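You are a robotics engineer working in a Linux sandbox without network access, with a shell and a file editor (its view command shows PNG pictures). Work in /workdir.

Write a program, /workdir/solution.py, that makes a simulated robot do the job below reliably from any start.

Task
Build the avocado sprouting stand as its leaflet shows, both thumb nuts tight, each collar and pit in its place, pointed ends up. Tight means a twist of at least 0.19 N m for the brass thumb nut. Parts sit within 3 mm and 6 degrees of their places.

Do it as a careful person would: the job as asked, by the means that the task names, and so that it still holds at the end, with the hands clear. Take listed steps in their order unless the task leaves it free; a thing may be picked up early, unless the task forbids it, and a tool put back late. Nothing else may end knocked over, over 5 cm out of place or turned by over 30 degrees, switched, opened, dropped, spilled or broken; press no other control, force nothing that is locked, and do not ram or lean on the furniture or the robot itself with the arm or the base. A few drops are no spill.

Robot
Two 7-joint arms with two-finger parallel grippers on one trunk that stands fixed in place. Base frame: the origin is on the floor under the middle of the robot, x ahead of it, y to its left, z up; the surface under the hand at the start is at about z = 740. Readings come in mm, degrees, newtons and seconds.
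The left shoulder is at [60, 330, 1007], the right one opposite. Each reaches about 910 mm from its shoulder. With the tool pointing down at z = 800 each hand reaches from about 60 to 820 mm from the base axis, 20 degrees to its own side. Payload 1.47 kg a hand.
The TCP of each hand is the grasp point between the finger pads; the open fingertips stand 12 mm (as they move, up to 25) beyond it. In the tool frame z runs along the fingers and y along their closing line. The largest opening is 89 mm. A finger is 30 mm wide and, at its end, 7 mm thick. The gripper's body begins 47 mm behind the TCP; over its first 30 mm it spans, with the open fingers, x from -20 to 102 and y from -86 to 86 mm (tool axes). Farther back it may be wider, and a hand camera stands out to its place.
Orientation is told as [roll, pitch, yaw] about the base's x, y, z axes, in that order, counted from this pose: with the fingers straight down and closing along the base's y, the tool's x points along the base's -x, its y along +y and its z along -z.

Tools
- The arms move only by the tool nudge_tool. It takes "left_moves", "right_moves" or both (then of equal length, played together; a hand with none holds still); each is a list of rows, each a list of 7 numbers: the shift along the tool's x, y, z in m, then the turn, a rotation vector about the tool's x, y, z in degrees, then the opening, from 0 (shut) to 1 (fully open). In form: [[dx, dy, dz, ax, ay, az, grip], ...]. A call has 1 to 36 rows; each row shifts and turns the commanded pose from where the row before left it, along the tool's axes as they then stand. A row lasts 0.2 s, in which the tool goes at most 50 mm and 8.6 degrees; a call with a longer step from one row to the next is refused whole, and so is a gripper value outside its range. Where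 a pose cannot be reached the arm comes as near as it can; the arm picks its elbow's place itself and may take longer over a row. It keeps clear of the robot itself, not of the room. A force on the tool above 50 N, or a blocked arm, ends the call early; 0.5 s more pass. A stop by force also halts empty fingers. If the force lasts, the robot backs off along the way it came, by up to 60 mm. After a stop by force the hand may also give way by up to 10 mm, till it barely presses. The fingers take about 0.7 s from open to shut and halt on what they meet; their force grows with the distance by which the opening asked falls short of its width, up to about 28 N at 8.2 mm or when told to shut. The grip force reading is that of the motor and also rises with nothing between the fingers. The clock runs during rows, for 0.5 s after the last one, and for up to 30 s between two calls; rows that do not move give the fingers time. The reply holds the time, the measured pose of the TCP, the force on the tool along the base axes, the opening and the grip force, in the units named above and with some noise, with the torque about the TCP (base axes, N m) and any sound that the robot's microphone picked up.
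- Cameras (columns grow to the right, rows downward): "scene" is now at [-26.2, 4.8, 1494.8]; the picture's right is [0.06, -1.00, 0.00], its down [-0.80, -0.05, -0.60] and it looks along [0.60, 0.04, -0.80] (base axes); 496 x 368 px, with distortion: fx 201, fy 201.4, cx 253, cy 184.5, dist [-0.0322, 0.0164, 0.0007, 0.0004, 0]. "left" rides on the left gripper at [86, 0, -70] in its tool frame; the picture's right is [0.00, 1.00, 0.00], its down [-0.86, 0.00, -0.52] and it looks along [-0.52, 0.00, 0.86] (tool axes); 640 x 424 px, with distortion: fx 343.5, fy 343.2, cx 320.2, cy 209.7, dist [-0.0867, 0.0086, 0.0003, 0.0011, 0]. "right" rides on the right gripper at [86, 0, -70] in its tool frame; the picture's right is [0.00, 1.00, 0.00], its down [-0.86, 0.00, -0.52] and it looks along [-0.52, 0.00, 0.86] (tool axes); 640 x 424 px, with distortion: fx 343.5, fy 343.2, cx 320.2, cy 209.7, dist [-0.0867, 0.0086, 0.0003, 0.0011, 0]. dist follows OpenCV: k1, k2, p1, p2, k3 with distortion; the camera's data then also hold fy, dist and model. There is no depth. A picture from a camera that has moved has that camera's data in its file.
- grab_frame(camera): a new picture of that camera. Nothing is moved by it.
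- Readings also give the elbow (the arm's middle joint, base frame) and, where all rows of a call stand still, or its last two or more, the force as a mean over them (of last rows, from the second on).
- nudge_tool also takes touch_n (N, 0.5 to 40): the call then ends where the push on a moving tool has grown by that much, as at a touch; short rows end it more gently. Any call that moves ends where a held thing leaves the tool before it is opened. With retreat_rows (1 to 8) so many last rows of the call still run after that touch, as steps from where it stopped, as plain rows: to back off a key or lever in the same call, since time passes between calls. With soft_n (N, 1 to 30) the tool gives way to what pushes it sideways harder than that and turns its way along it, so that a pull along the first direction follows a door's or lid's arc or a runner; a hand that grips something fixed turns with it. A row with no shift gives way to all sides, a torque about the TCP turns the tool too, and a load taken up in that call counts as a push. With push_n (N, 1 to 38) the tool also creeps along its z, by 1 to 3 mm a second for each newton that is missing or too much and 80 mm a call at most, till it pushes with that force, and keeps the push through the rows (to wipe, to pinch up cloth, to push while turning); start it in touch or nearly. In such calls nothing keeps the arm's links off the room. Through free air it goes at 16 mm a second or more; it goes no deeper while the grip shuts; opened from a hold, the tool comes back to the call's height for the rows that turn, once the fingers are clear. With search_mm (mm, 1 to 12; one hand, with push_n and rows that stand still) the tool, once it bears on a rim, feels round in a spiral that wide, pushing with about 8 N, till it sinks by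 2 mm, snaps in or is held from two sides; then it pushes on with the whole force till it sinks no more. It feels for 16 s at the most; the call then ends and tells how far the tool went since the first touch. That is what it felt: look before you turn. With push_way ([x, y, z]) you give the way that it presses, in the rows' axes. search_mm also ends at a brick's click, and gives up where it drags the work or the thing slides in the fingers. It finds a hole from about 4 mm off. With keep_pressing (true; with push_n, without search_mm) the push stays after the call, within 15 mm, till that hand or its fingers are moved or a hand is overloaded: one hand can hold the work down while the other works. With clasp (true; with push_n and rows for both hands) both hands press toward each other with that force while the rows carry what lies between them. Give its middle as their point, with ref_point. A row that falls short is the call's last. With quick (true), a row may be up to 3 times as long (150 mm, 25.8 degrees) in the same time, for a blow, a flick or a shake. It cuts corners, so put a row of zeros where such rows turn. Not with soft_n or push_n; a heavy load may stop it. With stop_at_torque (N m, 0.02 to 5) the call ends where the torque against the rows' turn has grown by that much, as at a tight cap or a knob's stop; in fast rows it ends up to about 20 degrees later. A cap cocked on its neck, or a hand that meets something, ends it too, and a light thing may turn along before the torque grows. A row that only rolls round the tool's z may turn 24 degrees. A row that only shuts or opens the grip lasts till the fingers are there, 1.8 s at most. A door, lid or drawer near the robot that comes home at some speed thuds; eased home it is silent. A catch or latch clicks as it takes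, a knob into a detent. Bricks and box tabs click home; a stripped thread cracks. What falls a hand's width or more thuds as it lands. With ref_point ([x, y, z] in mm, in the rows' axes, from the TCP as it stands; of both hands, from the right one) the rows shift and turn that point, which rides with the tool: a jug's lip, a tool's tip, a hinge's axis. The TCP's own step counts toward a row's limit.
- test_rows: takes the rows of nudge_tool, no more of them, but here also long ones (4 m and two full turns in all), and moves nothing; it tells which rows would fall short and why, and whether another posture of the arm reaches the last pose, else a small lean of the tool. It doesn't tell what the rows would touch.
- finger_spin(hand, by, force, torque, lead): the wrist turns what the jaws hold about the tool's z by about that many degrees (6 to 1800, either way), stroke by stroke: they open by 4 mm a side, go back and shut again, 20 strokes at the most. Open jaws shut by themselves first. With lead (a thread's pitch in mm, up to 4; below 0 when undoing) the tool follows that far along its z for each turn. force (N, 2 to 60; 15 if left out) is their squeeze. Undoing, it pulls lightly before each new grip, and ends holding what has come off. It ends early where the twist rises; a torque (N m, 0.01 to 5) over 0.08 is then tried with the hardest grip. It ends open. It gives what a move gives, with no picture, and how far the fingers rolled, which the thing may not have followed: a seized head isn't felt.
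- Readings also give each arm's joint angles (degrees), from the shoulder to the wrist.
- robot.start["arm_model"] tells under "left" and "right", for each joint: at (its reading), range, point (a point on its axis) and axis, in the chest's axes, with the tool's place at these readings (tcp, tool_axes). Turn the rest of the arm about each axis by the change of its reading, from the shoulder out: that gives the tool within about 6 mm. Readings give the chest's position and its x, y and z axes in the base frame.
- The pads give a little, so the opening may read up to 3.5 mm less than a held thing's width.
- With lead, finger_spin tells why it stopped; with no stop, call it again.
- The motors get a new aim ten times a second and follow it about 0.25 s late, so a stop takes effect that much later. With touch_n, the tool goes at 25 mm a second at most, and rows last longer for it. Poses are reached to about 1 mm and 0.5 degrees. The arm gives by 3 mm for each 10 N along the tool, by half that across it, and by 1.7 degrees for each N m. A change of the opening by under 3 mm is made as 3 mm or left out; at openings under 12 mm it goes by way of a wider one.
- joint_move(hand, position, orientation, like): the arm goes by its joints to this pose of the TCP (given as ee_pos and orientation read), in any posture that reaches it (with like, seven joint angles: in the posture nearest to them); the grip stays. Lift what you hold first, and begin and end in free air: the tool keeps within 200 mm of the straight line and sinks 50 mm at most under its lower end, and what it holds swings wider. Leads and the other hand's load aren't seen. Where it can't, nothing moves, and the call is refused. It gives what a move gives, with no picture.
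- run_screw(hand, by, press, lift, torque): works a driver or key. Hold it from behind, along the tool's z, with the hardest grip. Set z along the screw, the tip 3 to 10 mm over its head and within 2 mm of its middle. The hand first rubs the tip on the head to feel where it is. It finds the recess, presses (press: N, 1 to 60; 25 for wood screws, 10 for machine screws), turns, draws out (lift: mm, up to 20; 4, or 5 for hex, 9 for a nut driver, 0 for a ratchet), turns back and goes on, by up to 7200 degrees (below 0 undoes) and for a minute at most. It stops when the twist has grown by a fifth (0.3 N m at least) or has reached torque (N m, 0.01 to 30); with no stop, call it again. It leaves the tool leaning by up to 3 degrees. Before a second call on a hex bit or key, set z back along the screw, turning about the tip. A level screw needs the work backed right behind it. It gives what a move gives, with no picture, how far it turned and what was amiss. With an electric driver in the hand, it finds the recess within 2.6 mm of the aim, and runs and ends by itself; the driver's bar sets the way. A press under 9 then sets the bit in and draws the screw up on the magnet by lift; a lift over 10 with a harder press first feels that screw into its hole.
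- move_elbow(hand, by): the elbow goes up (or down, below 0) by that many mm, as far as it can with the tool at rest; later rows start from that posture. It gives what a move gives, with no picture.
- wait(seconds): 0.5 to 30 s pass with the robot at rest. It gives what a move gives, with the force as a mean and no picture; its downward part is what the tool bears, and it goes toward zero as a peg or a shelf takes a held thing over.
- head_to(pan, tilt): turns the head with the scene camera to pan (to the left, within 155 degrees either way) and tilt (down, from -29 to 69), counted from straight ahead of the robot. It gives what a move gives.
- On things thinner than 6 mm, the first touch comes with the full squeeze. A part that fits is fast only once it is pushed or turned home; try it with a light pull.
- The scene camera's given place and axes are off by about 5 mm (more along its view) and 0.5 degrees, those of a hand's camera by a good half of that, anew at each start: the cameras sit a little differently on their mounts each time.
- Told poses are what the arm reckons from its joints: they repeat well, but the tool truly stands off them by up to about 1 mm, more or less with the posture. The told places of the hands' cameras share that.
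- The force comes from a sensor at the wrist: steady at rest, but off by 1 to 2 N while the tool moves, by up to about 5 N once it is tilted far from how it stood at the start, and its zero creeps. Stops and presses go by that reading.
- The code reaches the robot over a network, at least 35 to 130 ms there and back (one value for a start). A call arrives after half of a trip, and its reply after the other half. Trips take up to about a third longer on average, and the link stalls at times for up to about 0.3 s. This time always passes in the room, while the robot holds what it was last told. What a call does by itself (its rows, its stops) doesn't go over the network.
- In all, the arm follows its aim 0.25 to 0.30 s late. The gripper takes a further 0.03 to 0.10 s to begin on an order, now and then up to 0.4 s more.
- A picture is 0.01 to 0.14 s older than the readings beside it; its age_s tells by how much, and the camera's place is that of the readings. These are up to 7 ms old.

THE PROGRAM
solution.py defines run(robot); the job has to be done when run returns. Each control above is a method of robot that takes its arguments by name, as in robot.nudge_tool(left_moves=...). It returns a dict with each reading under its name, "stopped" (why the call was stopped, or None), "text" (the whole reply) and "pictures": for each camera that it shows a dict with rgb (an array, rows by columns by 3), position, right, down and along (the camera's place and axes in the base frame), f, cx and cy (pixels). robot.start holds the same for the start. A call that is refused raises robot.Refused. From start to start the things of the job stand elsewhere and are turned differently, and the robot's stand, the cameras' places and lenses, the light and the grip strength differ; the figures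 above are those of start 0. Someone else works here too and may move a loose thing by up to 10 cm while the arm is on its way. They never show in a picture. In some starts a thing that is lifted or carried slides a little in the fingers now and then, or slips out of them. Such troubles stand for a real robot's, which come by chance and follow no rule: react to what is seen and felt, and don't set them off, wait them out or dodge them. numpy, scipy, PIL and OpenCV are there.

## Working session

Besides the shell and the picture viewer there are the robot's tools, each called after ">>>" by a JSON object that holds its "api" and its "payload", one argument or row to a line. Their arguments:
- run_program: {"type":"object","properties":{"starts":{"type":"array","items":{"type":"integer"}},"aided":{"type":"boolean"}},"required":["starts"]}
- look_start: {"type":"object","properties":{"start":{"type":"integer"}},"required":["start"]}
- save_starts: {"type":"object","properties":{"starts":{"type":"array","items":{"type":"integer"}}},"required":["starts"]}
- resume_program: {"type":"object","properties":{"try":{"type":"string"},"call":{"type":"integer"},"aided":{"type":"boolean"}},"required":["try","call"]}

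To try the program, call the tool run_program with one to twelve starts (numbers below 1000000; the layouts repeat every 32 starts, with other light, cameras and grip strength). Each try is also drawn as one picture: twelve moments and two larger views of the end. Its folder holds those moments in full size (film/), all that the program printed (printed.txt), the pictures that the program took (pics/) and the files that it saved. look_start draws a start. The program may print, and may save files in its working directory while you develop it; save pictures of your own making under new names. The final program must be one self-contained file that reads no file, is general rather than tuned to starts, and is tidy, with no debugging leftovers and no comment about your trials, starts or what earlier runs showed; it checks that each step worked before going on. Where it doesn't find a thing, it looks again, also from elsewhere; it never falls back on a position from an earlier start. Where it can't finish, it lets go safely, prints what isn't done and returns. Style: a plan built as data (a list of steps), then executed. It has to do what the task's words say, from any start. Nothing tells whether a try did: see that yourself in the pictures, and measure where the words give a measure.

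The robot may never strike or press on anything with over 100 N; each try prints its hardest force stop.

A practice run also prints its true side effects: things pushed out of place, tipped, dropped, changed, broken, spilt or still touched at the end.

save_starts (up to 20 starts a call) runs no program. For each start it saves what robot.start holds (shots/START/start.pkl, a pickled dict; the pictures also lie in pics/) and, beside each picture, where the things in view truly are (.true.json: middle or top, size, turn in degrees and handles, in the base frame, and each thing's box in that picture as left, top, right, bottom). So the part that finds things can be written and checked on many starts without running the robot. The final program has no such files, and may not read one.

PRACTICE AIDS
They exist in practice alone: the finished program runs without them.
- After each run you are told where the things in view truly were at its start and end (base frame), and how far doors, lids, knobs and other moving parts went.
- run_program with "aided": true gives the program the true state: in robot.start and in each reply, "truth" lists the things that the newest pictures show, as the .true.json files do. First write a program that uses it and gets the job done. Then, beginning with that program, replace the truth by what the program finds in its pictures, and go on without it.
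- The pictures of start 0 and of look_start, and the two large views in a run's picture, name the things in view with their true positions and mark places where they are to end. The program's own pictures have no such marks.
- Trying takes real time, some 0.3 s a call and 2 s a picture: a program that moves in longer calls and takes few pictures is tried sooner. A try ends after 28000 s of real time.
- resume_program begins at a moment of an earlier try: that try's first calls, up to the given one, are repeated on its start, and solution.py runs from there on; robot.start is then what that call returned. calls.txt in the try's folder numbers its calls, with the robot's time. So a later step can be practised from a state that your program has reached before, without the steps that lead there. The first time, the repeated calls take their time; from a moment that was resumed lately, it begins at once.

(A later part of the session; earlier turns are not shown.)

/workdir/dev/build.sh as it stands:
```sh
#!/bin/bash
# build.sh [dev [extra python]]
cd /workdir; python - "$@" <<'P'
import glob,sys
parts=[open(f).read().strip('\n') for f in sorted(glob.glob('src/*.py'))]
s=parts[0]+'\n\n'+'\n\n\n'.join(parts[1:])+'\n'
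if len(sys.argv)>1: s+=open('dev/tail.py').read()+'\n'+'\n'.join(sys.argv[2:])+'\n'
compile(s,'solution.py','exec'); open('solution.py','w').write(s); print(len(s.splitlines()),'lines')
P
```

View /workdir/pics/m.png

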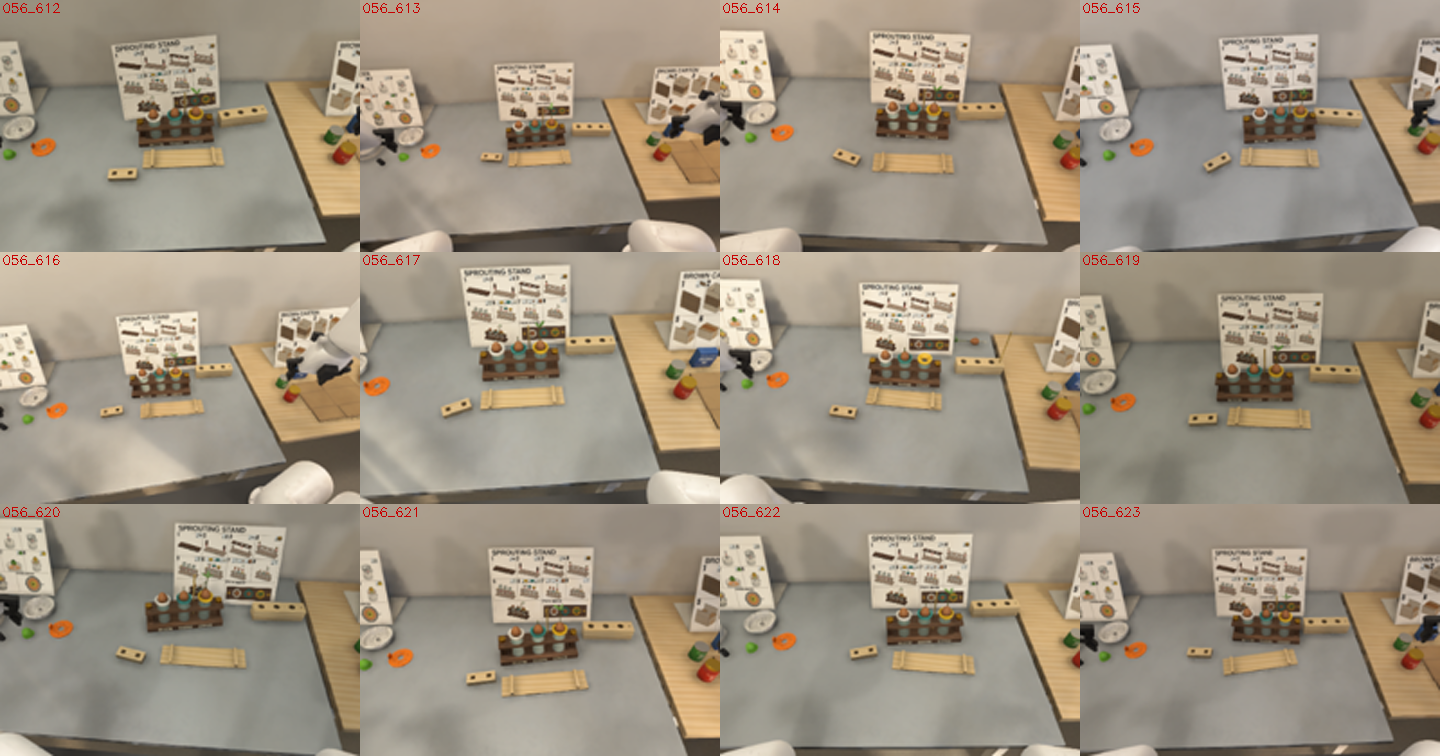

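```bash
cd /workdir && cat src/80_building.py
```

```text
# ---------------------------------------------------------------- handling

# Squeeze (N) and twist (N m) of each spin. Weak fingers slip on a nut, so later spins ask for less, but always for more than tight.
NUT_SPINS = ((25, 0.24), (25, 0.24), (15, 0.24), (15, 0.22), (15, 0.21), (15, 0.205))


def next_peck(misses):
    """Where a hole most likely is that was expected at the origin and was not hit at these spots."""
    spots = np.dstack(np.meshgrid(*[np.arange(-5, 5.1, 0.25)] * 2))
    chance = (1 + np.sum(spots ** 2, 2) / 3) ** -2.5
    for miss in misses:
        chance *= 1 - 0.85 * np.exp(-(np.linalg.norm(spots - miss, axis=2) / 0.85) ** 4)
    return spots.reshape(-1, 2)[ndimage.gaussian_filter(chance, 2.5).argmax()]


class Builder(Lookout):
    """Carries out the steps with both hands."""

    step = ""

    # ---- taking up

    def approach(self, move):
        """Take the hand close to a thing and see that it is still there, unless other views have found it there again and again."""
        hand, part, stance = move.hand, move.part, move.pick
        attested = sum(gap(tool, stance.tool) < 30 for tool in self.planner.tried) > 2
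        hand.asked = stance.opening
        self.planner.tried.append(stance.tool)
        self.go(hand, hand.within_reach(shifted(stance.tool, STANDOFF * stance.way), 3))
        shift = self.look_at(hand, part)
        if shift is None and not attested:
            raise self.lose(part, "the part is not where it was seen")
        if (shift or 0) > 2 * SHIFT:
            raise self.shifted_off(part)

    def grasp(self, move):
        """Look at a thing from close by and close the fingers on it."""
        hand, part, stance, grip = move.hand, move.part, move.pick, move.grip
        self.approach(move)
        in_collar = part.kind.layer == "pit" and part.pose[2, 3] > TABLE + COLLAR_Z
        tool = shifted(part.pose @ flat(0, 0, 0, stance.turn) @ grip.tool, RIM_ROOM * in_collar * UP)
        hand.way_out = stance.way
        hand.move(shifted(tool, 40 * stance.way))
        if hand.move(tool, touch_n=6) and hand.pose[2, 3] > tool[2, 3] + 2 or np.linalg.norm((hand.pose - tool)[:3, 3]) > 5:
            raise self.lose(part, "the hand met something on the way down")
        if (self.look_at(hand, part) or 0) > SHIFT:
            raise self.shifted_off(part)
        if not self.close_on(hand, part):
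            raise self.lose(part, "the fingers did not close on the part")
        self.planner.tried.clear()

    def close_on(self, hand, part):
        """Close the fingers on a thing. Gives whether they have got it; if not, they open again."""
        before, opening, width = hand.pose, hand.asked, self.scene.kind_of(part).width
        hand.set_opening(width - 10)
        if -5 < hand.opening - width < 3 and gap(hand.pose, before) <= 3:
            return True
        hand.set_opening(opening)
        return False

    def take(self, move):
        """Grip a part and see how it lies between the pads."""
        hand, part, stance, grip = move.hand, move.part, move.pick, move.grip
        self.grasp(move)
        pad = hand.pad()
        slip = inverse(pad) @ inverse(hand.pose) @ part.pose @ flat(0, 0, 0, stance.turn) @ grip.tool @ pad
        free = float(part.kind.layer == "pit")
        hand.part, hand.way_out = part, None
        hand.hold = pad @ offset(as_six(slip) * (1, 0, 1, free, 1, free)) @ inverse(pad) @ inverse(grip.tool)
        picture = hand.picture()
        level, agreement = self.measure_hold(hand, picture, 1.5, 0.05, 0.05)
        anyhow, better = self.measure_hold(hand, picture, 4, 5, 6)
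        hand.hold = anyhow if better > agreement + 0.25 else hand.hold if picture.flat else level
        hand.first_sight = self.measure_hold(hand, picture, 0.05, 5, 3)[0]
        part.pose = hand.pose @ hand.hold
        hand.origin = part.pose, stance

    def take_over(self, move):
        """Have the other hand fetch the overturned rail and hold it up on end, and grip it from behind."""
        giver, hand, rail = move.fetch.hand, move.hand, move.part
        self.take(move.fetch)
        self.pull_out(giver)
        self.go(giver, giver.meeting)
        self.watch_hold(giver, giver.picture())
        rail.pose = giver.pose @ giver.hold
        righted = rail.pose @ frame(RAIL_THICKNESS * UP, rotation((180, 0, 0)))
        tool = righted @ move.grip.tool
        hand.asked = FULL_OPENING
        self.travel(hand, shifted(tool, -STANDOFF * tool[:3, 2]))
        hand.way_out = -tool[:3, 2]
        if hand.move(tool, touch_n=8) or not self.close_on(hand, rail):
            self.withdraw(hand)
            self.check_grip(giver)
            raise Trouble("the rail does not pass from hand to hand")
        self.let_go(giver, FULL_OPENING, -giver.pose[:3, 2])
        hand.part, hand.hold, hand.origin, hand.way_out = rail, inverse(hand.pose) @ righted, giver.origin, None
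        rail.overturned = False
        hand.hold = hand.first_sight = self.measure_hold(hand, hand.picture(), 3, 3, 3)[0]
        self.park(giver)
        self.travel(hand, frame(hand.aim[:3, 3], tool_turn(90 * hand.side)))

    def measure_hold(self, hand, picture, level, down, pitch):
        """Fit the held part to a picture of the hand's own camera, given how far it may have gone between the pads."""
        pad = hand.pad()
        egg = 10.0 if hand.part.kind is PITS["leafy"] else 1.0
        pitch = 0.05 if hand.part.kind is NUT else pitch
        fit = Fit([picture], hand.part.kind.all_edges, lambda x: picture.tool @ pad @ offset(x) @ inverse(pad) @ hand.hold,
                  (level, 0.2, down, 0.15 * egg, pitch, 0.15 * egg)).pin_down(30)
        fit.x *= np.array((1, 0, 1, egg > 1, 1, egg > 1)) * (fit.agreement > 0.25)
        return inverse(picture.tool) @ fit.pose, fit.agreement

    def watch_hold(self, hand, picture):
        """Notice whether the held part has slid in the fingers, by how its picture has changed since it was gripped."""
        cloud = hand.part.kind.cloud
        sunk, agreement = self.measure_hold(hand, picture, 0.05, 5, 3)
        anyhow, better = self.measure_hold(hand, picture, 4, 5, 6)
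        if better > agreement + 0.2:
            hand.hold = hand.first_sight = anyhow
        elif min(np.linalg.norm(moved(sunk, cloud) - moved(hold, cloud), axis=1).mean() for hold in (hand.first_sight, hand.hold)) > 1.2:
            hand.hold, hand.first_sight = sunk @ inverse(hand.first_sight) @ hand.hold, sunk

    def sight_tip(self, hand, picture, height=None):
        """Swing the held stake about the pads till its tip lies where it shows against the rail, at its height or a known one."""
        pose, pad = picture.tool @ hand.hold, (picture.tool @ hand.pad())[:3, 3]
        ahead = unit((picture.eye - pose[:3, 3]) * (1, 1, 0))
        along, across = np.arange(-30, 24, 0.25), np.arange(-6, 6.1, 0.25)
        pixels = picture.pixels(pose[:3, 3] + along[:, None, None] * ahead + across[:, None] * np.cross(ahead, UP))
        straw = picture.sample(picture.layer("straw"), pixels, -1.0)
        stretches = ndimage.find_objects(ndimage.label(straw[:, len(across) // 2] > 0.13)[0])
        length, end = max(((rows.stop - rows.start, rows.stop) for rows, in stretches), default=(0, 0))
        if length > 20 and end < len(along) and straw[end - 20:end + 8].min() > -0.5:
            middle = round(np.average(np.arange(len(across)), weights=np.maximum(straw[end - 14] - 0.12, 0)))
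            tip = picture.on_level(pixels[end - 8, middle], pose[2, 3] if height is None else height)
            top = moved(pose, (0, 0, (pad - pose[:3, 3]) @ pose[:3, 2]))
            hand.hold = inverse(picture.tool) @ frame(tip, swing(pose[:3, 2], top - tip) @ pose[:3, :3])

    # ---- setting down

    def hover(self, hand, pose, aside=0.0):
        """Carry the held part over a pose, or so far in front of that, and see how it is held by now. Gives the picture."""
        rise = max(self.planner.rise(hand.part, pose), 20) + aside / 5
        self.go(hand, shifted(pose @ inverse(hand.hold), (-aside, 0, rise)))
        picture = hand.picture()
        if hand.part.kind is not STAKE:
            self.watch_hold(hand, picture)
        return picture

    def lower(self, hand, seat, depth, push, slack=2.5):
        """Lower the held part to its seat and peck about on each rim that it meets. Gives whether it got there."""
        aim, height, misses, pivot = seat, depth, [], None
        for _ in range(16):
            tool = aim @ inverse(hand.hold)
            above = shifted(tool, (height + 4) * UP)
            corner = shifted(hand.aim, (above[2, 3] - hand.aim[2, 3]) * UP) if misses else shifted(above, (hand.aim[2, 3] - above[2, 3]) * UP)
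            self.check_grip(hand, hand.play(hand.line(hand.aim, corner, 20.0) + hand.line(corner, above, 20.0)))
            self.check_grip(hand, hand.move(shifted(tool, -6 * UP), 2.0, touch_n=push))
            part = hand.pose @ hand.hold
            before, height = height, part[2, 3] - seat[2, 3]
            if height < slack:
                return True
            if height < before - 12 and hand.part.kind in (VASE, STAKE):
                misses, pivot = [], moved(part, (0, 0, depth - height - RAIL_THICKNESS / 2))
                if hand.part.kind is VASE:
                    pivot[:2] = (pivot[:2] + seat[:2, 3]) / 2
            if hand.part.kind is STAKE and -2.5 < part[2, 3] - TABLE - RAIL_TOP < 12:
                self.sight_tip(hand, hand.picture(), TABLE + RAIL_TOP)
                part, height = hand.pose @ hand.hold, depth
            misses.append(part[:2, 3] - seat[:2, 3])
            aim = shifted(seat, (*next_peck(misses), 0))
            if pivot is not None:
                aim[:3, :3] = swing(seat[:3, 2], pivot - aim[:3, 3] - height * UP) @ seat[:3, :3]
        return False

    def poise(self, hand, seat):
        """Bring the held pit just over its seat, so exactly that it will not roll as it drops in. Gives whether it got there."""
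        tool = shifted(seat, PIT_DROP * UP) @ inverse(hand.hold)
        hand.move(shifted(tool, (hand.aim[2, 3] - tool[2, 3]) * UP))
        free = hand.force[2]
        touched = hand.move(shifted(tool, 5 * UP), 4.0, touch_n=4)
        self.check_grip(hand, touched)
        for attempt in range(0 if touched else 12):
            self.check_grip(hand, hand.play([shifted(tool, 5 * UP), shifted(tool, 2 * UP), tool]))
            miss = gap(hand.pose @ hand.hold @ frame((0, 0, PIT_BELLY)), seat)
            if miss < 0.22 + 0.035 * attempt or hand.force[2] > free + 5:
                return miss < 1.5
        return False

    def let_go(self, hand, opening, way):
        part, hand.part = hand.part, None
        part.pose = hand.pose @ hand.hold
        hand.set_opening(opening)
        hand.way_out = way
        self.withdraw(hand)

    def withdraw(self, hand):
        if hand.way_out is not None:
            hand.move(hand.within_reach(shifted(hand.aim, STANDOFF * hand.way_out), 3), 20.0)
            hand.way_out = None

    def set_down(self, hand, pose, stance):
        """Put the held part on the table, or back where it came from."""
        part = hand.part
        self.hover(hand, pose)
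        depth = self.planner.rise(part, pose) + TURNING_ROOM
        self.lower(hand, shifted(pose, -TURNING_ROOM * UP), depth, 3, slack=TURNING_ROOM + 8)
        self.let_go(hand, stance.opening, stance.way)
        part.pose = frame((*part.pose[:2, 3], pose[2, 3]), pose[:3, :3])
        part.doubtful = max(tilt(pose), tilt(hand.origin[0])) > 2 or not part.kind.stands

    def tighten(self, hand):
        """Run the held nut down its stud till the twist rises, and let go of it."""
        wrist, nut, tight = hand.joints[6], hand.part, False
        nut.pose, hand.part, hand.way_out, hand.asked = hand.pose @ hand.hold, None, UP, 50
        for force, torque in NUT_SPINS:
            stopped = self.link.call("finger_spin", hand=hand.name, by=1800, force=force, torque=torque, lead=1.0)["stopped"]
            if stopped and "slip" not in stopped:
                tight = "torque asked for" in stopped
                break
        hand.aim = hand.pose
        hand.set_opening(50)
        self.withdraw(hand)
        back = (hand.joints[6] - wrist) * hand.side
        hand.play([hand.aim @ flat(0, 0, 0, back * share) for share in (0.25, 0.5, 0.75, 1)])
        if not tight:
            nut.doubtful = self.scene.base.doubtful = True
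            raise Trouble("the nut does not get tight")

    def bring_in(self, move, place):
        """Bring the held part into its place."""
        hand = move.hand

        def seat():
            return self.scene.base.pose @ place.goal @ flat(0, 0, place.thread, move.place.turn)

        for _ in range(3):
            self.pull_out(hand)
            picture = self.hover(hand, seat(), 75.0 * (place.kind in (RAIL, VASE)))
            self.check_stand(picture)
            if place.kind is STAKE:
                self.sight_tip(hand, picture)
            if place.kind.layer == "pit":
                if self.poise(hand, self.measure_collar(place.goal, [picture]) @ flat(0, 0, 0, move.place.turn)):
                    return
            elif self.lower(hand, seat(), place.depth, place.push, place.slack):
                return
        raise Trouble("the part does not go into its place")

    def put_in(self, move, place):
        """Put a part in its place, let go of it and see that it sits right. A nut may be on its stud already."""
        hand, part = move.hand, move.part
        if move.fetch:
            self.take_over(move)
        else:
            self.take(move)
        seat = self.scene.base.pose @ place.goal
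        if not (place.thread and gap(part.pose, seat) < 3 and part.pose[2, 3] < seat[2, 3] + place.thread + 1):
            self.bring_in(move, place)
        if place.thread:
            self.tighten(hand)
        else:
            self.let_go(hand, move.place.opening, move.place.way)
        part.goal, self.stand_just_found = place.goal, False
        self.confirm(part, place.lean, hand)

    def slide(self, move):
        """Grip a board and slide it over the table. What lay against it may roll."""
        hand, board = move.hand, move.part
        step, lying = (move.goal - board.pose)[:3, 3], self.scene.neighbours([board.pose @ frame((x, 0, 0)) for x in (-90, 0, 90)], board)
        self.grasp(move)
        start = hand.pose
        hand.move(shifted(hand.aim, step), 4.0, touch_n=15)
        step = (hand.pose - start)[:3, 3] * (1, 1, 0)
        self.scene.carry(board, shifted(board.pose, step))
        self.scene.slid[board.kind] += step
        for part in lying:
            part.doubtful |= tilt(part.pose) > 45
        hand.set_opening(move.place.opening)
        hand.way_out = move.place.way
        self.withdraw(hand)
        if self.look_at(hand, board) is None:
            raise self.lose(board, "the board is not where it was slid to")

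    def rake(self, move):
        """Lay the shut fingers lightly on a part and draw it over the table."""
        hand, part, stance = move.hand, move.part, move.pick
        middle, step = moved(part.pose, (0, 0, part.kind.middle)), (move.goal - part.pose)[:3, 3]
        self.approach(move)
        hand.set_opening(0.0)
        tool = shifted(stance.tool, (moved(part.pose, (0, 0, part.kind.middle)) - middle) * (1, 1, 0))
        hand.way_out, part.doubtful = stance.way, True
        if hand.move(hand.within_reach(shifted(tool, RAKE_ROOM * UP), 3), touch_n=6):
            raise Trouble("the hand met something on the way down")
        hand.move(hand.within_reach(shifted(tool, -3 * UP), 3), 1.5, touch_n=4)
        hand.move(shifted(hand.aim, -2.5 * UP))
        hand.move(shifted(hand.aim, step), 4.0, touch_n=14)
        part.pose, hand.way_out = move.goal, UP
        self.planner.tried.clear()
        self.withdraw(hand)

    def put_aside(self, move):
        """Carry out a move that does not end in a place of the stand."""
        if move.grip in RAKES:
            return self.rake(move)
        if not move.part.movable:
            return self.slide(move)
        self.take(move)
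        self.pull_out(move.hand)
        self.set_down(move.hand, move.goal @ flat(0, 0, 0, move.place.turn), move.place)

    def pull_out(self, hand):
        """Lift the held part till it is free; a tall one that leans in a hole comes out along its axis."""
        pose = hand.pose @ hand.hold
        way = pose[:3, 2] if tilt(pose) < 30 and hand.part.kind.height > 60 else UP
        self.check_grip(hand, hand.move(shifted(hand.aim, self.planner.rise(hand.part, pose) * way), 12.0))

    def recover(self):
        """Get the hands free; a part that one of them still holds goes back to where it came from."""
        for hand in self.hands:
            for by_way_of_parking in (False, True):
                with contextlib.suppress(Trouble):
                    if hand.part:
                        self.pull_out(hand)
                        if by_way_of_parking:
                            self.park(hand)
                        self.set_down(hand, *hand.origin)
            if hand.part:
                hand.move(shifted(hand.aim, (TABLE - moved(hand.pose @ hand.hold, hand.part.kind.cloud)[:, 2].min() - 5) * UP), touch_n=3)
                hand.part.doubtful = True
                self.let_go(hand, hand.origin[1].opening, hand.origin[1].way)
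            self.withdraw(hand)

    # ---- whole steps

    def persist(self, attempt):
        """Repeat an attempt till it tells that the step is done; after each trouble the hands are freed first."""
        troubles = []
        for _ in range(30):
            try:
                if self.scene.base.doubtful:
                    self.find_stand()
                if attempt():
                    return
            except MISHAPS as trouble:
                print(f"Trouble with {self.step}: {trouble}.")
                troubles.append(str(trouble))
                self.recover()
                if troubles.count(troubles[-1]) > 7:
                    break
        raise Trouble(troubles[-1] if troubles else "the part is never free to be put in")

    def make_room(self):
        """Put aside the parts that the growing stand would hem in."""

        def attempt():
            self.look_for(self.scene.places[0].kind)
            move = self.planner.room_making(self.scene.places)
            if move:
                self.put_aside(move)
            return not move

        self.persist(attempt)

    def build_in(self, place):
        """Get a part of the right kind into a place, in as many moves as that takes."""

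        def attempt():
            if self.scene.occupant(place):
                self.confirm(self.scene.occupant(place), place.lean)
                return True
            parts = self.look_for(place.kind)
            move = self.planner.next_move(parts, self.scene.base.pose @ place.goal, place.kind is NUT)
            if not move:
                for part in parts + self.scene.neighbours([part.pose for part in parts], None)[:len(parts) + 2]:
                    part.doubtful = True
                self.planner.tried.clear()
                raise Trouble("no hand can get at the part")
            if move.final:
                self.put_in(move, place)
            else:
                self.put_aside(move)
            return move.final

        self.persist(attempt)

    def press_home(self, place):
        """Press on a nut with the shut fingers and feel that it is down: a part that jams in the rail may draw it up with its posts."""

        def attempt():
            move = self.planner.pressing(self.scene.occupant(place), self.scene.base.pose @ place.goal)
            if not move:
                raise Trouble("no hand can get at the nut")
            hand, stance = move.hand, move.pick
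            hand.asked = 0.0
            self.go(hand, shifted(stance.tool, 40 * stance.way))
            self.check_stand(hand.picture())
            tool = self.scene.base.pose @ place.goal @ flat(0, 0, 0, stance.turn) @ move.grip.tool
            hand.way_out = stance.way
            hand.move(shifted(tool, 12 * UP))
            hand.move(shifted(tool, -10 * UP), 2.0, touch_n=12)
            if abs(hand.pose[2, 3] - tool[2, 3]) > 3:
                raise Trouble("the posts are not down in the base")
            self.withdraw(hand)
            return True

        self.persist(attempt)

    def put_back(self):
        """Slide the rack and the posts' holder back if they had to go far."""

        def attempt():
            for kind in (RACK, HOLDER):
                if self.scene.astray(kind) > 3:
                    board = self.look_for(kind)[0]
                    move = self.planner.shove(board, lambda limit: 0.0, self.planner.misplacement(board))
                    if not move:
                        raise Trouble("a board cannot be slid back")
                    self.slide(move)
                    return False
            return True

        self.persist(attempt)

    def check_all(self, places):
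        """Look at these places once more. If a part has to be put in again, the others are checked anew after it."""
        pending = list(places)
        for _ in range(6 * len(places)):
            place = pending.pop(0)
            try:
                self.confirm(self.scene.occupant(place), place.lean + 0.7)
            except Trouble:
                self.build_in(place)
                pending = [other for other in places if other is not place]
            if not pending:
                return
        raise Trouble("the parts keep shifting each other")

    def clear_off(self):
        self.recover()
        for hand in self.hands:
            self.park(hand)
```

```bash
cd /workdir && dev/build.sh && cp solution.py solution_057.py && rm -rf src_057 && cp -r src src_057 && cat dev/t_cmp.py && (time timeout 500 python dev/t_cmp.py plan 10 7 8) 2>&1 | tail -20
```

```text
2693 lines
# plans whole job on recorded scenes; prints hidden share of each pick. SRC=dir picks the sources
import sys; sys.argv,C=sys.argv[:1],sys.argv[1:]
exec(open('/workdir/dev/t_fuzz.py').read())
def hid(S,m):
    if not m.part.movable: return 0
    pts=moved(m.part.pose,m.part.kind.core); pts=pts[pts[:,2]>pts[:,2].max()-25]; eye=moved(m.pick.tool,CAMERA_SEAT)+55*m.pick.way
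    s=(pts+np.arange(8,260,5.)[:,None,None]*unit(eye-pts)).reshape(-1,3); free=np.ones(len(s),bool)
    for t in S.things:
        if t is not m.part:
            for so in t.kind.solids: free&=so.distances(s,t.pose)>2
    return 1-free.reshape(-1,len(pts)).all(0).mean()
_do=do
def do(PL,m):
    h=hid(PL.scene,m); return _do(PL,m)+('y%.0f'%tool_angles(m.pick.tool[:3,:3])[0])+('HID%.2f'%h if h>.5 else '')
if C[0]=='plan':
    seen={}
    for r in sorted(glob.glob('/workdir/runs/0[2-5]*')):
        f=[x for x in (r+'/r00.pkl',r+'/s00.pkl') if os.path.exists(x)]
        if f and r.split('/')[-1]>='024': seen[int(r.split('start')[-1])%32]=f[0]
    seen[130]='/workdir/runs/030_start254/r00.pkl'
    seen[230]="/workdir/runs/032_start286/r00.pkl"
    for k in [int(x) for x in C[1:] if int(x) in seen] or sorted(seen): print(k,plan(saved(seen[k]),verbose=True),flush=True)
else:
    for n in C[1].split(','):
        for s in range(int(C[2]),int(C[3])):
            r=one((n,s)); print('ok  ' if r[2] else 'FAIL',r[3],flush=True)
10 POST:l-0/0c3y84 POST:l10/10c4y175 RAIL:r-5/0c5y-179 NUT:l-0/0c5y-165 NUT>T:l-0/0c26y180 NUT:r0/0c5y-105 VASE:l-0/0c2y150 VASE:l0/0c2y180 VASE:l10/10c5y165 whit:r10/10c5y-165 teal:r40/40c28y-135 yell:r-0/0c1y-150 bare:r20/20c23y-135 spro:r20/20c36y120 RACK>T:r0/0c172[-50. -87.]y-88 RAKE[-67. -45.][115.  -0. -55.]az25c44y115 leaf>T:r-20/-20c110y50 leaf:l-30/60c58y90 STAK:r10/10c16y-180 [49s max 24]
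7 POST:l-0/0c2y119 POST:r0/0c1y-151 RAIL:r6/0c5y-76 NUT:l-0/0c5y165 NUT>T:l0/0c25y180 NUT:r0/0c5y-135 VASE:l10/10c3y165 VASE:r10/10c3y-165 VASE:r10/10c5y-150 whit:r-0/0c1y165 noteal yell:r0/0c1y180 bare:r10/10c16y-150 spro:r20/20c39y105 RACK>T:r0/0c24[-35.  20.]y-100 leaf>T:r16/20c94y98 leaf:l-30/60c60y-90 STAK:r0/0c5y165 [29s max 18]
8 POST:l-0/0c4y93 POST:l20/20c8y-178 RAIL:r0/0c6y92 NUT:l0/0c6y180 NUT>T:l-0/0c27y165 NUT:r0/0c5y-135 VASE:l-0/0c3y150 VASE:l10/10c3y165 VASE:r10/10c4y-165 whit:r10/10c3y180 teal:r-0/0c2y180 yell:r0/0c1y-150 bare:r10/10c17y-150 spro:r20/20c30y120 RACK>T:r-0/-0c26[ 0. 40.]y-94 leaf:r-26/70c72y55 STAK:r10/10c13y-180 [27s max 18]

real	1m45.387s
user	1m45.189s
sys	0m0.058s
```

```bash
cd /workdir && cat src/70_planning.py
```

```text
# ---------------------------------------------------------------- planning

TIP_IN_VIEW = (-20, -10, 0, 10, 20, 30, 60)
DETOURS = ((0, 0, 0), (0, 120, 0), (0, -70, 0), (0, 0, 45), (45, 0, 0))
THIN = STAKE, POST, PITS["sprouted"], PITS["leafy"]
HANDLES = {RAIL: (0, 20, 39), RACK: (0, 20, 40, 60, 80), BASE: (0, 20, 40, 60, 80), HOLDER: (0, 30), STAND: (120, 135)}


def grip_on(kind, pitch, along=0.0, lying=False):
    """The tool's pose in a part's frame when it holds the part with this pitch."""
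    cos, sin = math.cos(math.radians(pitch)), abs(math.sin(math.radians(pitch)))
    aside = -np.clip(pitch / 4, -7, 7) if kind.height < 30 else 0.0
    if lying:
        along += math.copysign(max(0.0, 10 * sin + 15 * cos + 0.5 - kind.width / 2), pitch)
    turn = tool_turn(0, pitch)
    return frame((along, 0, kind.low + 10 * cos + (15 - abs(aside)) * sin) - turn @ (aside, 0, finger_reach(kind.width) - 10), turn)


def pinch_on(kind, pitch, aside, inset, skew=0.0):
    """Like grip_on, with the part's middle this far from the pads' centre line and from their end."""
    turn = rotation((skew, 0, 0)) @ tool_turn(0, pitch)
    return frame((0, 0, kind.middle) - turn @ (aside, 0, finger_reach(kind.width) - 1.5 - inset), turn)


def grip_across(kind, pitch, height, depth):
    """Like grip_on, for a part on its side: at this height on it, with the pads reaching so far past its axis at the most."""
    turn = tool_turn(0, pitch)
    along = math.copysign(max(0.0, 10 * abs(turn[0, 2]) + 15 * abs(turn[2, 2]) - depth), pitch)
    return frame((along, 0, height) - turn @ (0, 0, finger_reach(kind.width) - 10), turn)


def either_way(sizes):
    return [value for size in sizes for value in sorted({size, -size}, reverse=True)]


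def cheapest(options):
    return min(filter(None, options), key=lambda option: option.cost, default=None)


def tightness(distances):
    """What it costs to pass things at these distances."""
    return sum((12 - room) ** 2 / 10 + 20 / room - 20 / 12 if room >= 0.5 else math.inf for room in distances if room < 12)


class Grip:
    """A way to hold a part: the tool's pose in the part's frame, the turns about its axis to try and a cost of its own."""

    def __init__(self, tool, turns, cost=0.0, only_carries=False):
        self.tool, self.turns, self.cost = tool, turns, cost
        self.sets_upright = not only_carries and tool[2, 2] < -0.1 and abs(tool[2, 1]) < 0.1


@functools.lru_cache(maxsize=None)
def grips(kind, posture):
    if kind in HANDLES:
        return [Grip(flat(0, 0, higher, turn) @ grip_on(kind, pitch, along), (0,), (abs(along) - HANDLES[kind][0]) / 4 + 10 * higher)
                for higher in (0, 2) for along in either_way(HANDLES[kind]) for turn in (0, 180)
                for pitch in either_way((0, 15, 30, 45) if kind is STAND else (0, 15))]
    turns = range(0, 360, 90 if kind.sides else 10 if posture == 1 else 15)
    pitches = (60, 50, 70, 40, 80) if posture else (0, 10, 20, 30, 40)
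    if kind.layer == "pit":
        pitches = (*pitches, 100, 110, 120, 130, 140, 150) if posture else (40, 50, 60, 70) if kind is PITS["leafy"] else pitches
        behind_leaves = (40, 50) if kind is PITS["leafy"] else ()
        return [Grip(pinch_on(kind, pitch, -np.sign(pitch * (90 - abs(pitch))) * (15 - inset), inset, skew), turns,
                     cost + abs(skew) + 40 * (pitch in behind_leaves) + 5 * (pitch < 10))
                for inset, skews, cost in ((2.7, (0,), 0), (1.2, (0,), 20), (2.7, (15, 30), 10), (-0.3, (0,), 50))
                for skew in either_way(skews) if posture or not skew for pitch in either_way(pitches)]
    if posture and kind.height < 30:
        turning = [Grip(pinch_on(kind, pitch, aside, 3.0), turns, abs(aside)) for aside in either_way((0, 4, 8, 11))
                   for pitch in either_way((55, 60, 35, 30, 90) if posture == 1 else (150, 145, 125, 120))]
        return turning + [Grip(kind.rest(2) @ grip.tool, turns) for grip in grips(kind, 0) if posture == 2]
    if kind is STAKE:
        raising = [Grip(frame((0, 0, -24 * lying)) @ grip_on(kind, pitch, lying=lying), turns,
                        60 * (lying > posture) + 50 * (pitch not in TIP_IN_VIEW))
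                   for lying in (False, True)[posture > 0:] for pitch in either_way(range(30 * lying, 71, 10))]
    else:
        raising = [Grip(grip_on(kind, pitch, lying=posture > 0), turns) for pitch in either_way(pitches)]
    heights = kind.middle + {POST: 17, VASE: 32, STAKE: 42}.get(kind, 0) * np.array(either_way((0, 1, 2) if kind is STAKE else (0, 1)))
    depths = {kind.width / 2 - 0.5: 0, **{POST: {5.0: 15, -1.0: 25}, VASE: {5.0: 15}}.get(kind, {})}
    return raising + [Grip(grip_across(kind, pitch, height, depth), turns, cost + abs(height - kind.middle) / 4, only_carries=True)
                      for depth, cost in depths.items() if posture for height in heights for pitch in either_way((90, 70, 110, 50, 130))]


def rake_with(turn):
    """A way to lay the shut fingers on a part's top: with their tip's lower edge a little beyond its middle."""
    edge = -np.sign(turn[2].round(3)) * (15, 7, finger_reach(0) - 1.5)
    return Grip(frame(11 * unit(turn[:, 2] * (1, 1, 0)) - 4 * UP - turn @ edge, turn), range(0, 360, 5), abs(edge[0]))


RAKES = [rake_with(tool_turn(0, *slant * np.array(way))) for slant in (45, 55, 65) for way in ((0, 1), (0, -1), (1, 0))]


class Stance:
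    """One way for a hand to be at a part: the tool's pose, how wide the fingers are and which way they leave."""

    def __init__(self, cost, turn, tool, opening, way):
        self.cost, self.turn, self.tool, self.opening, self.way = cost, turn, tool, opening, way


class Move:
    """How one hand takes a part up and sets it down, in its place (final) or on the table. The other hand may fetch it for this one."""

    def __init__(self, part, goal, hand, grip, pick, place):
        self.part, self.goal, self.hand, self.grip, self.pick, self.place = part, goal, hand, grip, pick, place
        self.cost = grip.cost + pick.cost + place.cost
        self.final, self.fetch = grip not in RAKES, None


class Planner:
    EASY = 70.0
    HOPELESS = 170.0

    def __init__(self, scene, hands):
        self.scene, self.hands = scene, hands
        self.answers = {}
        self.tried = []

    def rise(self, part, pose):
        """How far a part has to go up from a pose to be free."""
        cloud = moved(pose, part.kind.core)
        return next((z for z in range(10, 130, 4) if self.scene.clearance(cloud + z * UP, part) > 8), 130)

    def in_the_way(self, part, pose):
        """The loose parts that lie in or over a part's room at this pose. What only touches it where it is does not count."""
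        cloud = moved(pose, part.kind.core) + np.arange(0, 90, 8)[:, None, None] * UP
        touching = self.scene.distances(cloud[0], part) if pose is part.pose else {}
        return [thing for thing, distance in self.scene.distances(cloud[1:].reshape(-1, 3), part).items()
                if distance < min(touching.get(thing, 0.0), 0.0) - 1 and thing.movable and thing.pose[2, 3] > pose[2, 3] - thing.kind.width
                and not (part.kind is RAIL and thing.kind in COLLARS.values())]

    def crowding(self, part, pose, tool, opening, way):
        """What it costs to bring the gripper this way to this pose and to close it there."""
        sweep = np.array([0, 12, 30, 60])[:, None, None] * way
        points = moved(tool, gripper_cloud(round(opening))) + sweep
        room = [3 * (points[0, :, 2].min() - TABLE - 1)]
        for thing, distance in self.scene.distances(points.reshape(-1, 3), part, 16.0).items() if room[0] > 0.5 else ():
            if distance > 2 and thing.kind in THIN:
                cloud = (moved(thing.pose, thing.kind.cloud) - sweep).reshape(-1, 3)
                distance = min(distance, *(solid.distance(cloud, tool) for solid in GRIPPER_SOLIDS))
            room.append(distance - 2 * (thing.goal is None))
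        if part.kind is PITS["leafy"]:
            room.append(part.kind.solids[-1].distance(points.reshape(-1, 3), pose))
        if part.kind.height > 60:
            room.append(part.kind.solids[-1 - (part.kind is PITS["leafy"])].distance(
                points[:, -len(GRIPPER_BODY):].reshape(-1, 3), pose) + 4)
        if min(room) < 0.5 or self.scene.clearance(moved(tool, gripper_cloud(round(min(opening, part.kind.width)))), part) < -0.6:
            return math.inf
        return tightness(room)

    def blindness(self, part, tool, way):
        """What it costs if other things screen most of a part's top from the camera as the tool comes this way to this pose."""
        points, eye = moved(part.pose, part.kind.core), moved(tool, CAMERA_SEAT) + STANDOFF * way
        screens = [thing for thing in self.scene.things if thing is not part and part.movable]
        return 2 * self.HOPELESS * max(0.0, 0.5 - in_sight(points[points[:, 2] > points[:, 2].max() - 25], eye, screens).mean())

    def futility(self, tool):
        """What a pose costs for being like those that were tried in vain since the last grip, but for the first of them."""
        return 30.0 * min(2, sum(np.linalg.norm(as_six(inverse(pose) @ tool)) < 35 for pose in self.tried[1:]))

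    def reachable(self, hand, pose, grip, rise):
        """The turns in which a hand can hold a part at this pose and lift it, each as (effort, turn, tool), the easiest first."""
        options = []
        for turn in grip.turns:
            tool = pose @ flat(0, 0, 0, turn) @ grip.tool
            slant = angle_between(tool[:3, 2], -UP)
            if slant < (82 if tool[2, 3] > TABLE + 150 else 72):
                spare, twist = hand.spare_reach(shifted(tool, rise * UP)), abs(hand.twist(tool))
                if spare > 4 and twist < (150 if slant < 25 else 110):
                    options.append(((slant / 12) ** 2 + (twist / 60) ** 2 + 60 / spare, turn, tool))
        return sorted(options, key=lambda option: option[0])

    def stance(self, hand, part, pose, grip, rise, limit):
        """The best stance of a hand at a part in this pose that costs less than limit, or None."""
        question = hand, part, pose.tobytes(), grip, tuple(thing.pose.tobytes() for thing in self.scene.things if thing is not part)
        tried, best = self.answers.get(question, (0.0, None))
        if not best and limit > tried:
            bound = limit
            for effort, turn, tool in self.reachable(hand, pose, grip, rise):
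                effort += tightness([self.scene.headroom(hand.forearm(tool), part)]) if effort < bound - 0.5 else 0.0
                for room, narrowness in ((22, 0), (12, 3)):
                    opening = min(part.kind.width + room, FULL_OPENING)
                    for way in (UP, -tool[:3, 2])[:1 + (tool[2, 2] > -0.99)]:
                        if effort + narrowness < bound - 0.5:
                            cost = effort + narrowness + self.crowding(part, pose, tool, opening, way)
                            if cost < bound and pose is part.pose:
                                cost += self.blindness(part, tool, way) + self.futility(tool)
                            if cost < bound:
                                best, bound = Stance(cost, turn, tool, opening, way), cost
            self.answers[question] = limit, best
        return best if best and best.cost < limit else None

    def transfer(self, part, goal, upright_tool=False, limit=HOPELESS):
        """The best way to take a part from where it is to a goal with one hand, or None."""
        if self.in_the_way(part, part.pose) or self.in_the_way(part, goal):
            return None
        rises = self.rise(part, part.pose), self.rise(part, goal)
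        best = None
        for grip in grips(part.kind, posture_of(part.pose)):
            usable = tilt(goal) > 45 or grip.sets_upright and (grip.tool[2, 2] < -0.999 or not upright_tool)
            for hand in self.hands if usable else ():
                pick = self.stance(hand, part, part.pose, grip, rises[0], limit - grip.cost)
                place = pick and self.stance(hand, part, goal, grip, rises[1], limit - grip.cost - pick.cost)
                if place:
                    best = Move(part, goal, hand, grip, pick, place)
                    limit = best.cost
        return best

    def handover(self, rail, goal):
        """The best way for one hand to fetch the overturned rail and for the other to bring it to a goal, or None."""

        def ways(pose):
            rise = self.rise(rail, pose)
            for hand, grip in itertools.product(self.hands, grips(RAIL, 0)):
                stance = grip.tool[2, 2] < -0.999 and self.stance(hand, rail, pose, grip, rise, self.HOPELESS)
                if stance:
                    yield Move(rail, goal, hand, grip, stance, stance)

        pairs = [(fetch, move) for fetch, move in itertools.product(ways(rail.pose), ways(goal)) if fetch.hand is not move.hand
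                 and fetch.grip.tool[0, 0] * move.grip.tool[0, 0] > 0 and abs(fetch.grip.tool[0, 3] - move.grip.tool[0, 3]) > 55]
        if not pairs or self.in_the_way(rail, rail.pose) or self.in_the_way(rail, goal):
            return None
        fetch, move = min(pairs, key=lambda pair: pair[0].cost + pair[1].cost)
        move.fetch, move.cost = fetch, (fetch.cost + move.cost) / 2
        return move

    def hardship(self, part, limit=HOPELESS):
        """What it costs at the least to take a part up; the limit if that is not less."""
        rise = self.rise(part, part.pose)
        for grip in () if self.in_the_way(part, part.pose) else grips(part.kind, posture_of(part.pose)):
            for hand in self.hands:
                stance = self.stance(hand, part, part.pose, grip, rise, limit - grip.cost)
                limit = grip.cost + stance.cost if stance else limit
        return limit

    def can_be_taken(self, part, limit=HOPELESS):
        return self.hardship(part, limit) < limit

    def misplacement(self, board, step=0.0):
        """What it costs if a board stands near the table's edge after a step, or so that it has to be slid back in the end."""
        astray = self.scene.astray(board.kind, step)
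        return 30 * (astray > 0) + astray + max(0.0, 150 - self.scene.inland(board.pose[None, :3, 3] + step)) / 5

    def shove(self, thing, measure, worth):
        """The slide of a board or a part that brings a measure of hardship lowest, if that is under worth; or None."""
        start, load = thing.pose, [thing, *self.scene.riders(thing)]
        cloud = moved(start, np.vstack([solid.cloud(5) for solid in thing.kind.solids]))
        present = self.scene.distances(cloud, thing)
        best = None
        for length, way in itertools.product((SHOVE / 2, SHOVE, 1.7 * SHOVE, 2.5 * SHOVE), range(0, 360, 30)):
            step = length * compass(way)
            goal = shifted(start, step)
            swept = self.scene.distances(np.vstack([cloud + step * share for share in (0.25, 0.5, 0.75, 1)]), thing)
            rest = length / 4 + self.misplacement(thing, step)
            if (rest < worth and self.scene.inland(goal[None, :3, 3]) > 50
                    and all(room > min(present.get(other, 4), 4) - 0.5 for other, room in swept.items() if other not in load)):
                with self.scene.carried(thing, goal):
                    rest += measure(worth)
                move = rest < worth and (self.rake if thing.movable else self.slide)(thing, goal)
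                if move:
                    best, worth, move.final, move.cost = move, rest, False, move.cost + rest
        return best

    def slide(self, board, goal):
        """The best way to grip a board and slide it to a goal, or None."""
        best, limit = None, self.HOPELESS
        held = Thing(STAND, board.pose) if self.scene.kind_of(board) is STAND else board
        for grip in grips(held.kind, 0):
            for hand in self.hands:
                pick = self.stance(hand, held, board.pose, grip, 0, limit - grip.cost)
                with self.scene.carried(board, goal):
                    place = pick and self.stance(hand, held, goal, grip, 0, limit - grip.cost - pick.cost)
                if place:
                    best = Move(board, goal, hand, grip, pick, place)
                    limit = best.cost
        return best

    def touching(self, hand, part, pose, tool, way):
        """What it costs to bring the shut fingers this way onto a part."""
        return tightness([self.scene.headroom(hand.forearm(tool), part)]) + self.crowding(part, pose, tool, 0, way)

    def rake(self, part, goal):
        """The best way to lay the shut fingers on a part, clear of any root and shoot, and to draw it back to a goal; or None.

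        The fingers come open where they would hide the part from the camera if they were shut.
        """
        step, best, limit = (goal - part.pose)[:3, 3], None, self.HOPELESS
        middle = moved(part.pose, (0, 0, part.kind.middle))
        top = frame(middle + (part.kind.width if posture_of(part.pose) == 1 else part.kind.height) / 2 * UP)
        for grip, hand in itertools.product(RAKES, self.hands) if top[2, 3] < TABLE + 55 else ():
            for effort, turn, tool in self.reachable(hand, top, grip, RAKE_ROOM):
                effort += grip.cost + tightness(solid.distance(moved(tool, gripper_cloud(0)), part.pose) for solid in part.kind.solids[3:])
                for way in (UP, -tool[:3, 2]) if angle_between(step, -tool[:3, 2] * (1, 1, 0)) < 50 else ():
                    cost = effort
                    for share in (0, 1, 0.35, 0.7):
                        if cost < limit:
                            there = [shifted(pose, share * step) for pose in (part.pose, tool)]
                            cost = max(cost, effort + self.touching(hand, part, *there, UP if share else way))
                    opening = part.kind.width + 22 if way is UP and abs(tool[2, 1]) < 0.1 else 0.0
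                    if cost < limit:
                        room = self.scene.clearance(moved(tool, gripper_cloud(round(opening))) + STANDOFF * way, part)
                        cost += tightness([room] if opening else []) + self.blindness(part, tool, way) + self.futility(tool)
                    if cost < limit:
                        stance = Stance((cost - grip.cost) / 2, turn, tool, opening, way)
                        best, limit = Move(part, goal, hand, grip, stance, stance), cost
        return best

    def pressing(self, part, pose):
        """The best way to press on a built-in part with the shut fingers, or None."""
        moves = []
        for hand, roll in itertools.product(self.hands, either_way((0, 20, 30, 40))):
            slant = tool_turn(0, 0, roll)
            grip = Grip(frame(part.kind.height * UP - slant @ (0, -6 * np.sign(roll), finger_reach(0)), slant), range(0, 360, 15))
            for effort, turn, tool in self.reachable(hand, pose, grip, 40):
                effort += self.touching(hand, part, pose, tool, UP)
                stance = Stance(effort / 2, turn, tool, 0.0, UP)
                moves.append(effort < self.HOPELESS and Move(part, pose, hand, grip, stance, stance))
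        return cheapest(moves)

    @staticmethod
    def rests(part, posture, x, y):
        """The poses in which a part may be set down at a spot. A small one that is turned over is let go of just above it."""
        lift = TURNING_ROOM * (posture != posture_of(part.pose) and part.kind.height < 30)
        yaws = range(0, 360, 45) if posture == 1 else (heading(part.pose[:, 0]),)
        return [flat(x, y, TABLE + lift, yaw) @ part.kind.rest(posture) for yaw in yaws]

    def free_spots(self, part, posture, shun):
        """Poses on the open table, far from those to shun, where a part can be set down; the roomiest first."""
        spots = []
        for x in range(360, 721, 40):
            for y in range(-400, 401, 40):
                bare = (np.linalg.norm(self.scene.clutter - (x, y), axis=1) > 90).all()
                far = all(gap(frame((x, y, 0)), other) > 150 for other in shun)
                for pose in self.rests(part, posture, x, y) if bare and far else ():
                    cloud = moved(pose, part.kind.cloud)
                    room = min([self.scene.inland(cloud[::5]) - 30, 70, *self.scene.distances(cloud, part, 70.0).values()])
                    if room > 15:
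                        spots.append((pose, room - math.hypot(x - 500, y) / 12))
        return [pose for pose, _ in sorted(spots, key=second, reverse=True)]

    def aside(self, part, onward, shun=(), limit=math.inf):
        """A move to a free spot on the table, with the cost of going on from there; None if that is not under the limit.

        A fallen part is turned toward upright on the way. Where that is hard, it may be carried as it lies.
        """
        present = posture_of(part.pose)
        best = self.relay(part, max(present - 1, int(not part.kind.stands)), onward, shun, limit)
        if present and part.kind.stands and (not best or best.cost > self.EASY):
            return self.relay(part, present, onward, shun, best.cost - 35 if best else limit) or best
        return best

    def relay(self, part, posture, onward, shun, limit):
        start, found, least = part.pose, [], self.hardship(part) + 20
        for spot in self.free_spots(part, posture, shun)[:120] if least < min(limit, self.HOPELESS) else ():
            part.pose = spot
            rest = onward()
            part.pose = start
            move = rest is not None and self.transfer(part, spot, limit=min(limit - rest - 20, self.HOPELESS))
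            if move:
                move.final, move.cost = False, move.cost + rest + 20
            if move or rest is not None and least + rest > limit - 20:
                found.append(move)
            if len(found) > 5 or move and move.cost < self.EASY:
                break
        return cheapest(found)

    def drawing_out(self, part):
        """A move that draws a part to where it can be gripped or, first, one that takes the rack or the stake out of its way; or None."""
        racks = self.scene.loose(RACK)
        riders = [thing for rack in racks for thing in self.scene.riders(rack) if thing is not part]
        with self.scene.cleared(racks + riders):
            free = self.shove(part, lambda limit: self.hardship(part, limit), self.HOPELESS)

        def measure(limit):
            move = self.rake(part, free.goal)
            with self.scene.carried(part, free.goal):
                return (move.cost + self.hardship(part)) / 2 if move else limit

        return free and (cheapest(self.shove(rack, measure, measure(2 * self.HOPELESS) - 30) for rack in racks)
                         or self.rake(part, free.goal)
                         or cheapest(self.aside(stake, lambda: 0.0, [part.pose]) for stake in riders if stake.kind is STAKE))

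    def unblocked(self, parts, own_move, places=(), depth=2):
        """The best move that one of these parts has or, if it has no good one, the move of a thing that is in its way."""
        best = cheapest(map(own_move, parts))
        for part in parts if depth and (not best or best.cost > 2 * self.EASY) else ():
            for other in self.scene.neighbours((part.pose, *places), part)[:4]:
                with self.scene.cleared([other]):
                    freed = own_move(part)
                if freed and (not best or freed.cost + 40 < best.cost):
                    shun = part.pose, freed.goal, self.scene.base.pose
                    best = cheapest([best, self.unblocked([other], lambda thing: self.aside(thing, lambda: freed.cost, shun),
                                                          depth=0 if best else depth - 1)])
            present = self.hardship(part)
            for board in self.scene.boards(part) if present > self.EASY and (not best or best.part is part or not best.part.kind.stands) else ():
                best = self.shove(board, lambda limit: self.hardship(part, limit), present - 30) or best
        return best

    def next_move(self, parts, goal, upright_tool):
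        """The move that best brings one of these parts nearer to the goal, straight or by way of the table."""

        def onward(part):
            posture = posture_of(part.pose)
            if posture and part.kind.height < 30:
                turns = (self.transfer(part, pose) for pose in self.rests(part, posture - 1, *part.pose[:2, 3]))
                return next((move.cost + 30 * posture for move in turns if move and move.cost < self.EASY), None)
            move = self.transfer(part, goal, upright_tool)
            return move and move.cost

        def own_move(part):
            move = self.transfer(part, goal, upright_tool)
            if move and move.cost < self.EASY or self.in_the_way(part, goal):
                return move
            return self.aside(part, lambda: onward(part), limit=move.cost if move else math.inf) or move

        self.answers.clear()
        if parts[0].overturned:
            return self.unblocked(parts, lambda rail: self.handover(rail, goal), (goal,))
        return (cheapest(self.transfer(part, goal, upright_tool, self.EASY) for part in parts) or self.unblocked(parts, own_move, (goal,))
                or cheapest(map(self.drawing_out, parts)))

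    def room_making(self, places):
        """A move for a part that the growing stand would hem in, or None."""
        base = self.scene.base
        self.answers.clear()

        def remoteness(_):
            tools = [base.pose @ place.goal @ frame((0, 0, 30), TOOL_DOWN) for place in places if place.kind is NUT]
            return 4 * max(0.0, 40 - min(max(hand.spare_reach(tool) for hand in self.hands) for tool in tools))

        nearer = remoteness(0) > 120 and self.shove(base, remoteness, remoteness(0))
        if nearer:
            return nearer
        for part in [thing for thing in self.scene.things if thing.movable]:
            first = next(index for index, place in enumerate(places) if place.kind is part.kind)

            def onward():
                with self.scene.filled(places[:first]):
                    move = self.transfer(part, base.pose @ places[first].goal, part.kind is NUT)
                return move and move.cost

            cloud = moved(part.pose, part.kind.cloud)
            if BASE.solids[0].distance(cloud, base.pose) < 90:
                with self.scene.filled(places[:first]):
                    free = self.can_be_taken(part, self.EASY / 2) and STAND_ROOM.distance(cloud, base.pose) > 0
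                move = not free and self.unblocked([part], lambda thing: self.aside(thing, onward))
                if move:
                    return move
        return None

    def route(self, hand, goal):
        """Poses that take a hand, with what it holds, to a goal over all that is in the way.

        A detour tells how far the way is drawn toward the robot at first, midway and at last.
        """
        cloud = np.vstack([gripper_cloud(width) for width in {round(hand.opening), round(hand.opening if hand.part else hand.asked)}])
        if hand.part:
            cloud = np.vstack([cloud, moved(hand.hold, hand.part.kind.cloud)])

        def clearance(pose):
            return min(self.scene.clearance(moved(pose, cloud), hand.part), self.scene.headroom(hand.forearm(pose), hand.part) + 8)

        start, spare = hand.aim, 90 if hand.strained else 15
        leaving, arriving = (min(16.0, clearance(pose) - 1) for pose in (start, goal))
        (*way_out, start), (*way_in, goal) = (self.scene.from_under(pose, cloud) for pose in (start, goal))
        lowest = max(start[2, 3], goal[2, 3])
        best = -math.inf, None
        for height, (first, midway, last) in itertools.product(np.arange(lowest, max(1240, lowest + 1), 25), DETOURS):
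            up, down = way_out + hand.climb(start, height, spare, first), (way_in + hand.climb(goal, height, spare, last))[::-1]
            middle = shifted(hand.line(up[-1], down[0], count=2)[0], (-midway, 0, 0))
            across = [up[-1], hand.within_reach(hand.clear_of_shoulder(middle), spare), down[0]]
            slack = 0.0
            for corners, need, worst in ((up, leaving, -11.0), (across, 16.0, -math.inf), (down, arriving, -math.inf)):
                for pose in hand.through(corners, 15.0):
                    if slack > best[0]:
                        slack = min(slack, max(clearance(pose) - need, worst))
            if slack > best[0]:
                best = slack, up + across + down
            if slack == 0:
                break
        if best[0] < -12:
            raise Trouble("there is no free way for the hand")
        return hand.through(best[1])
```

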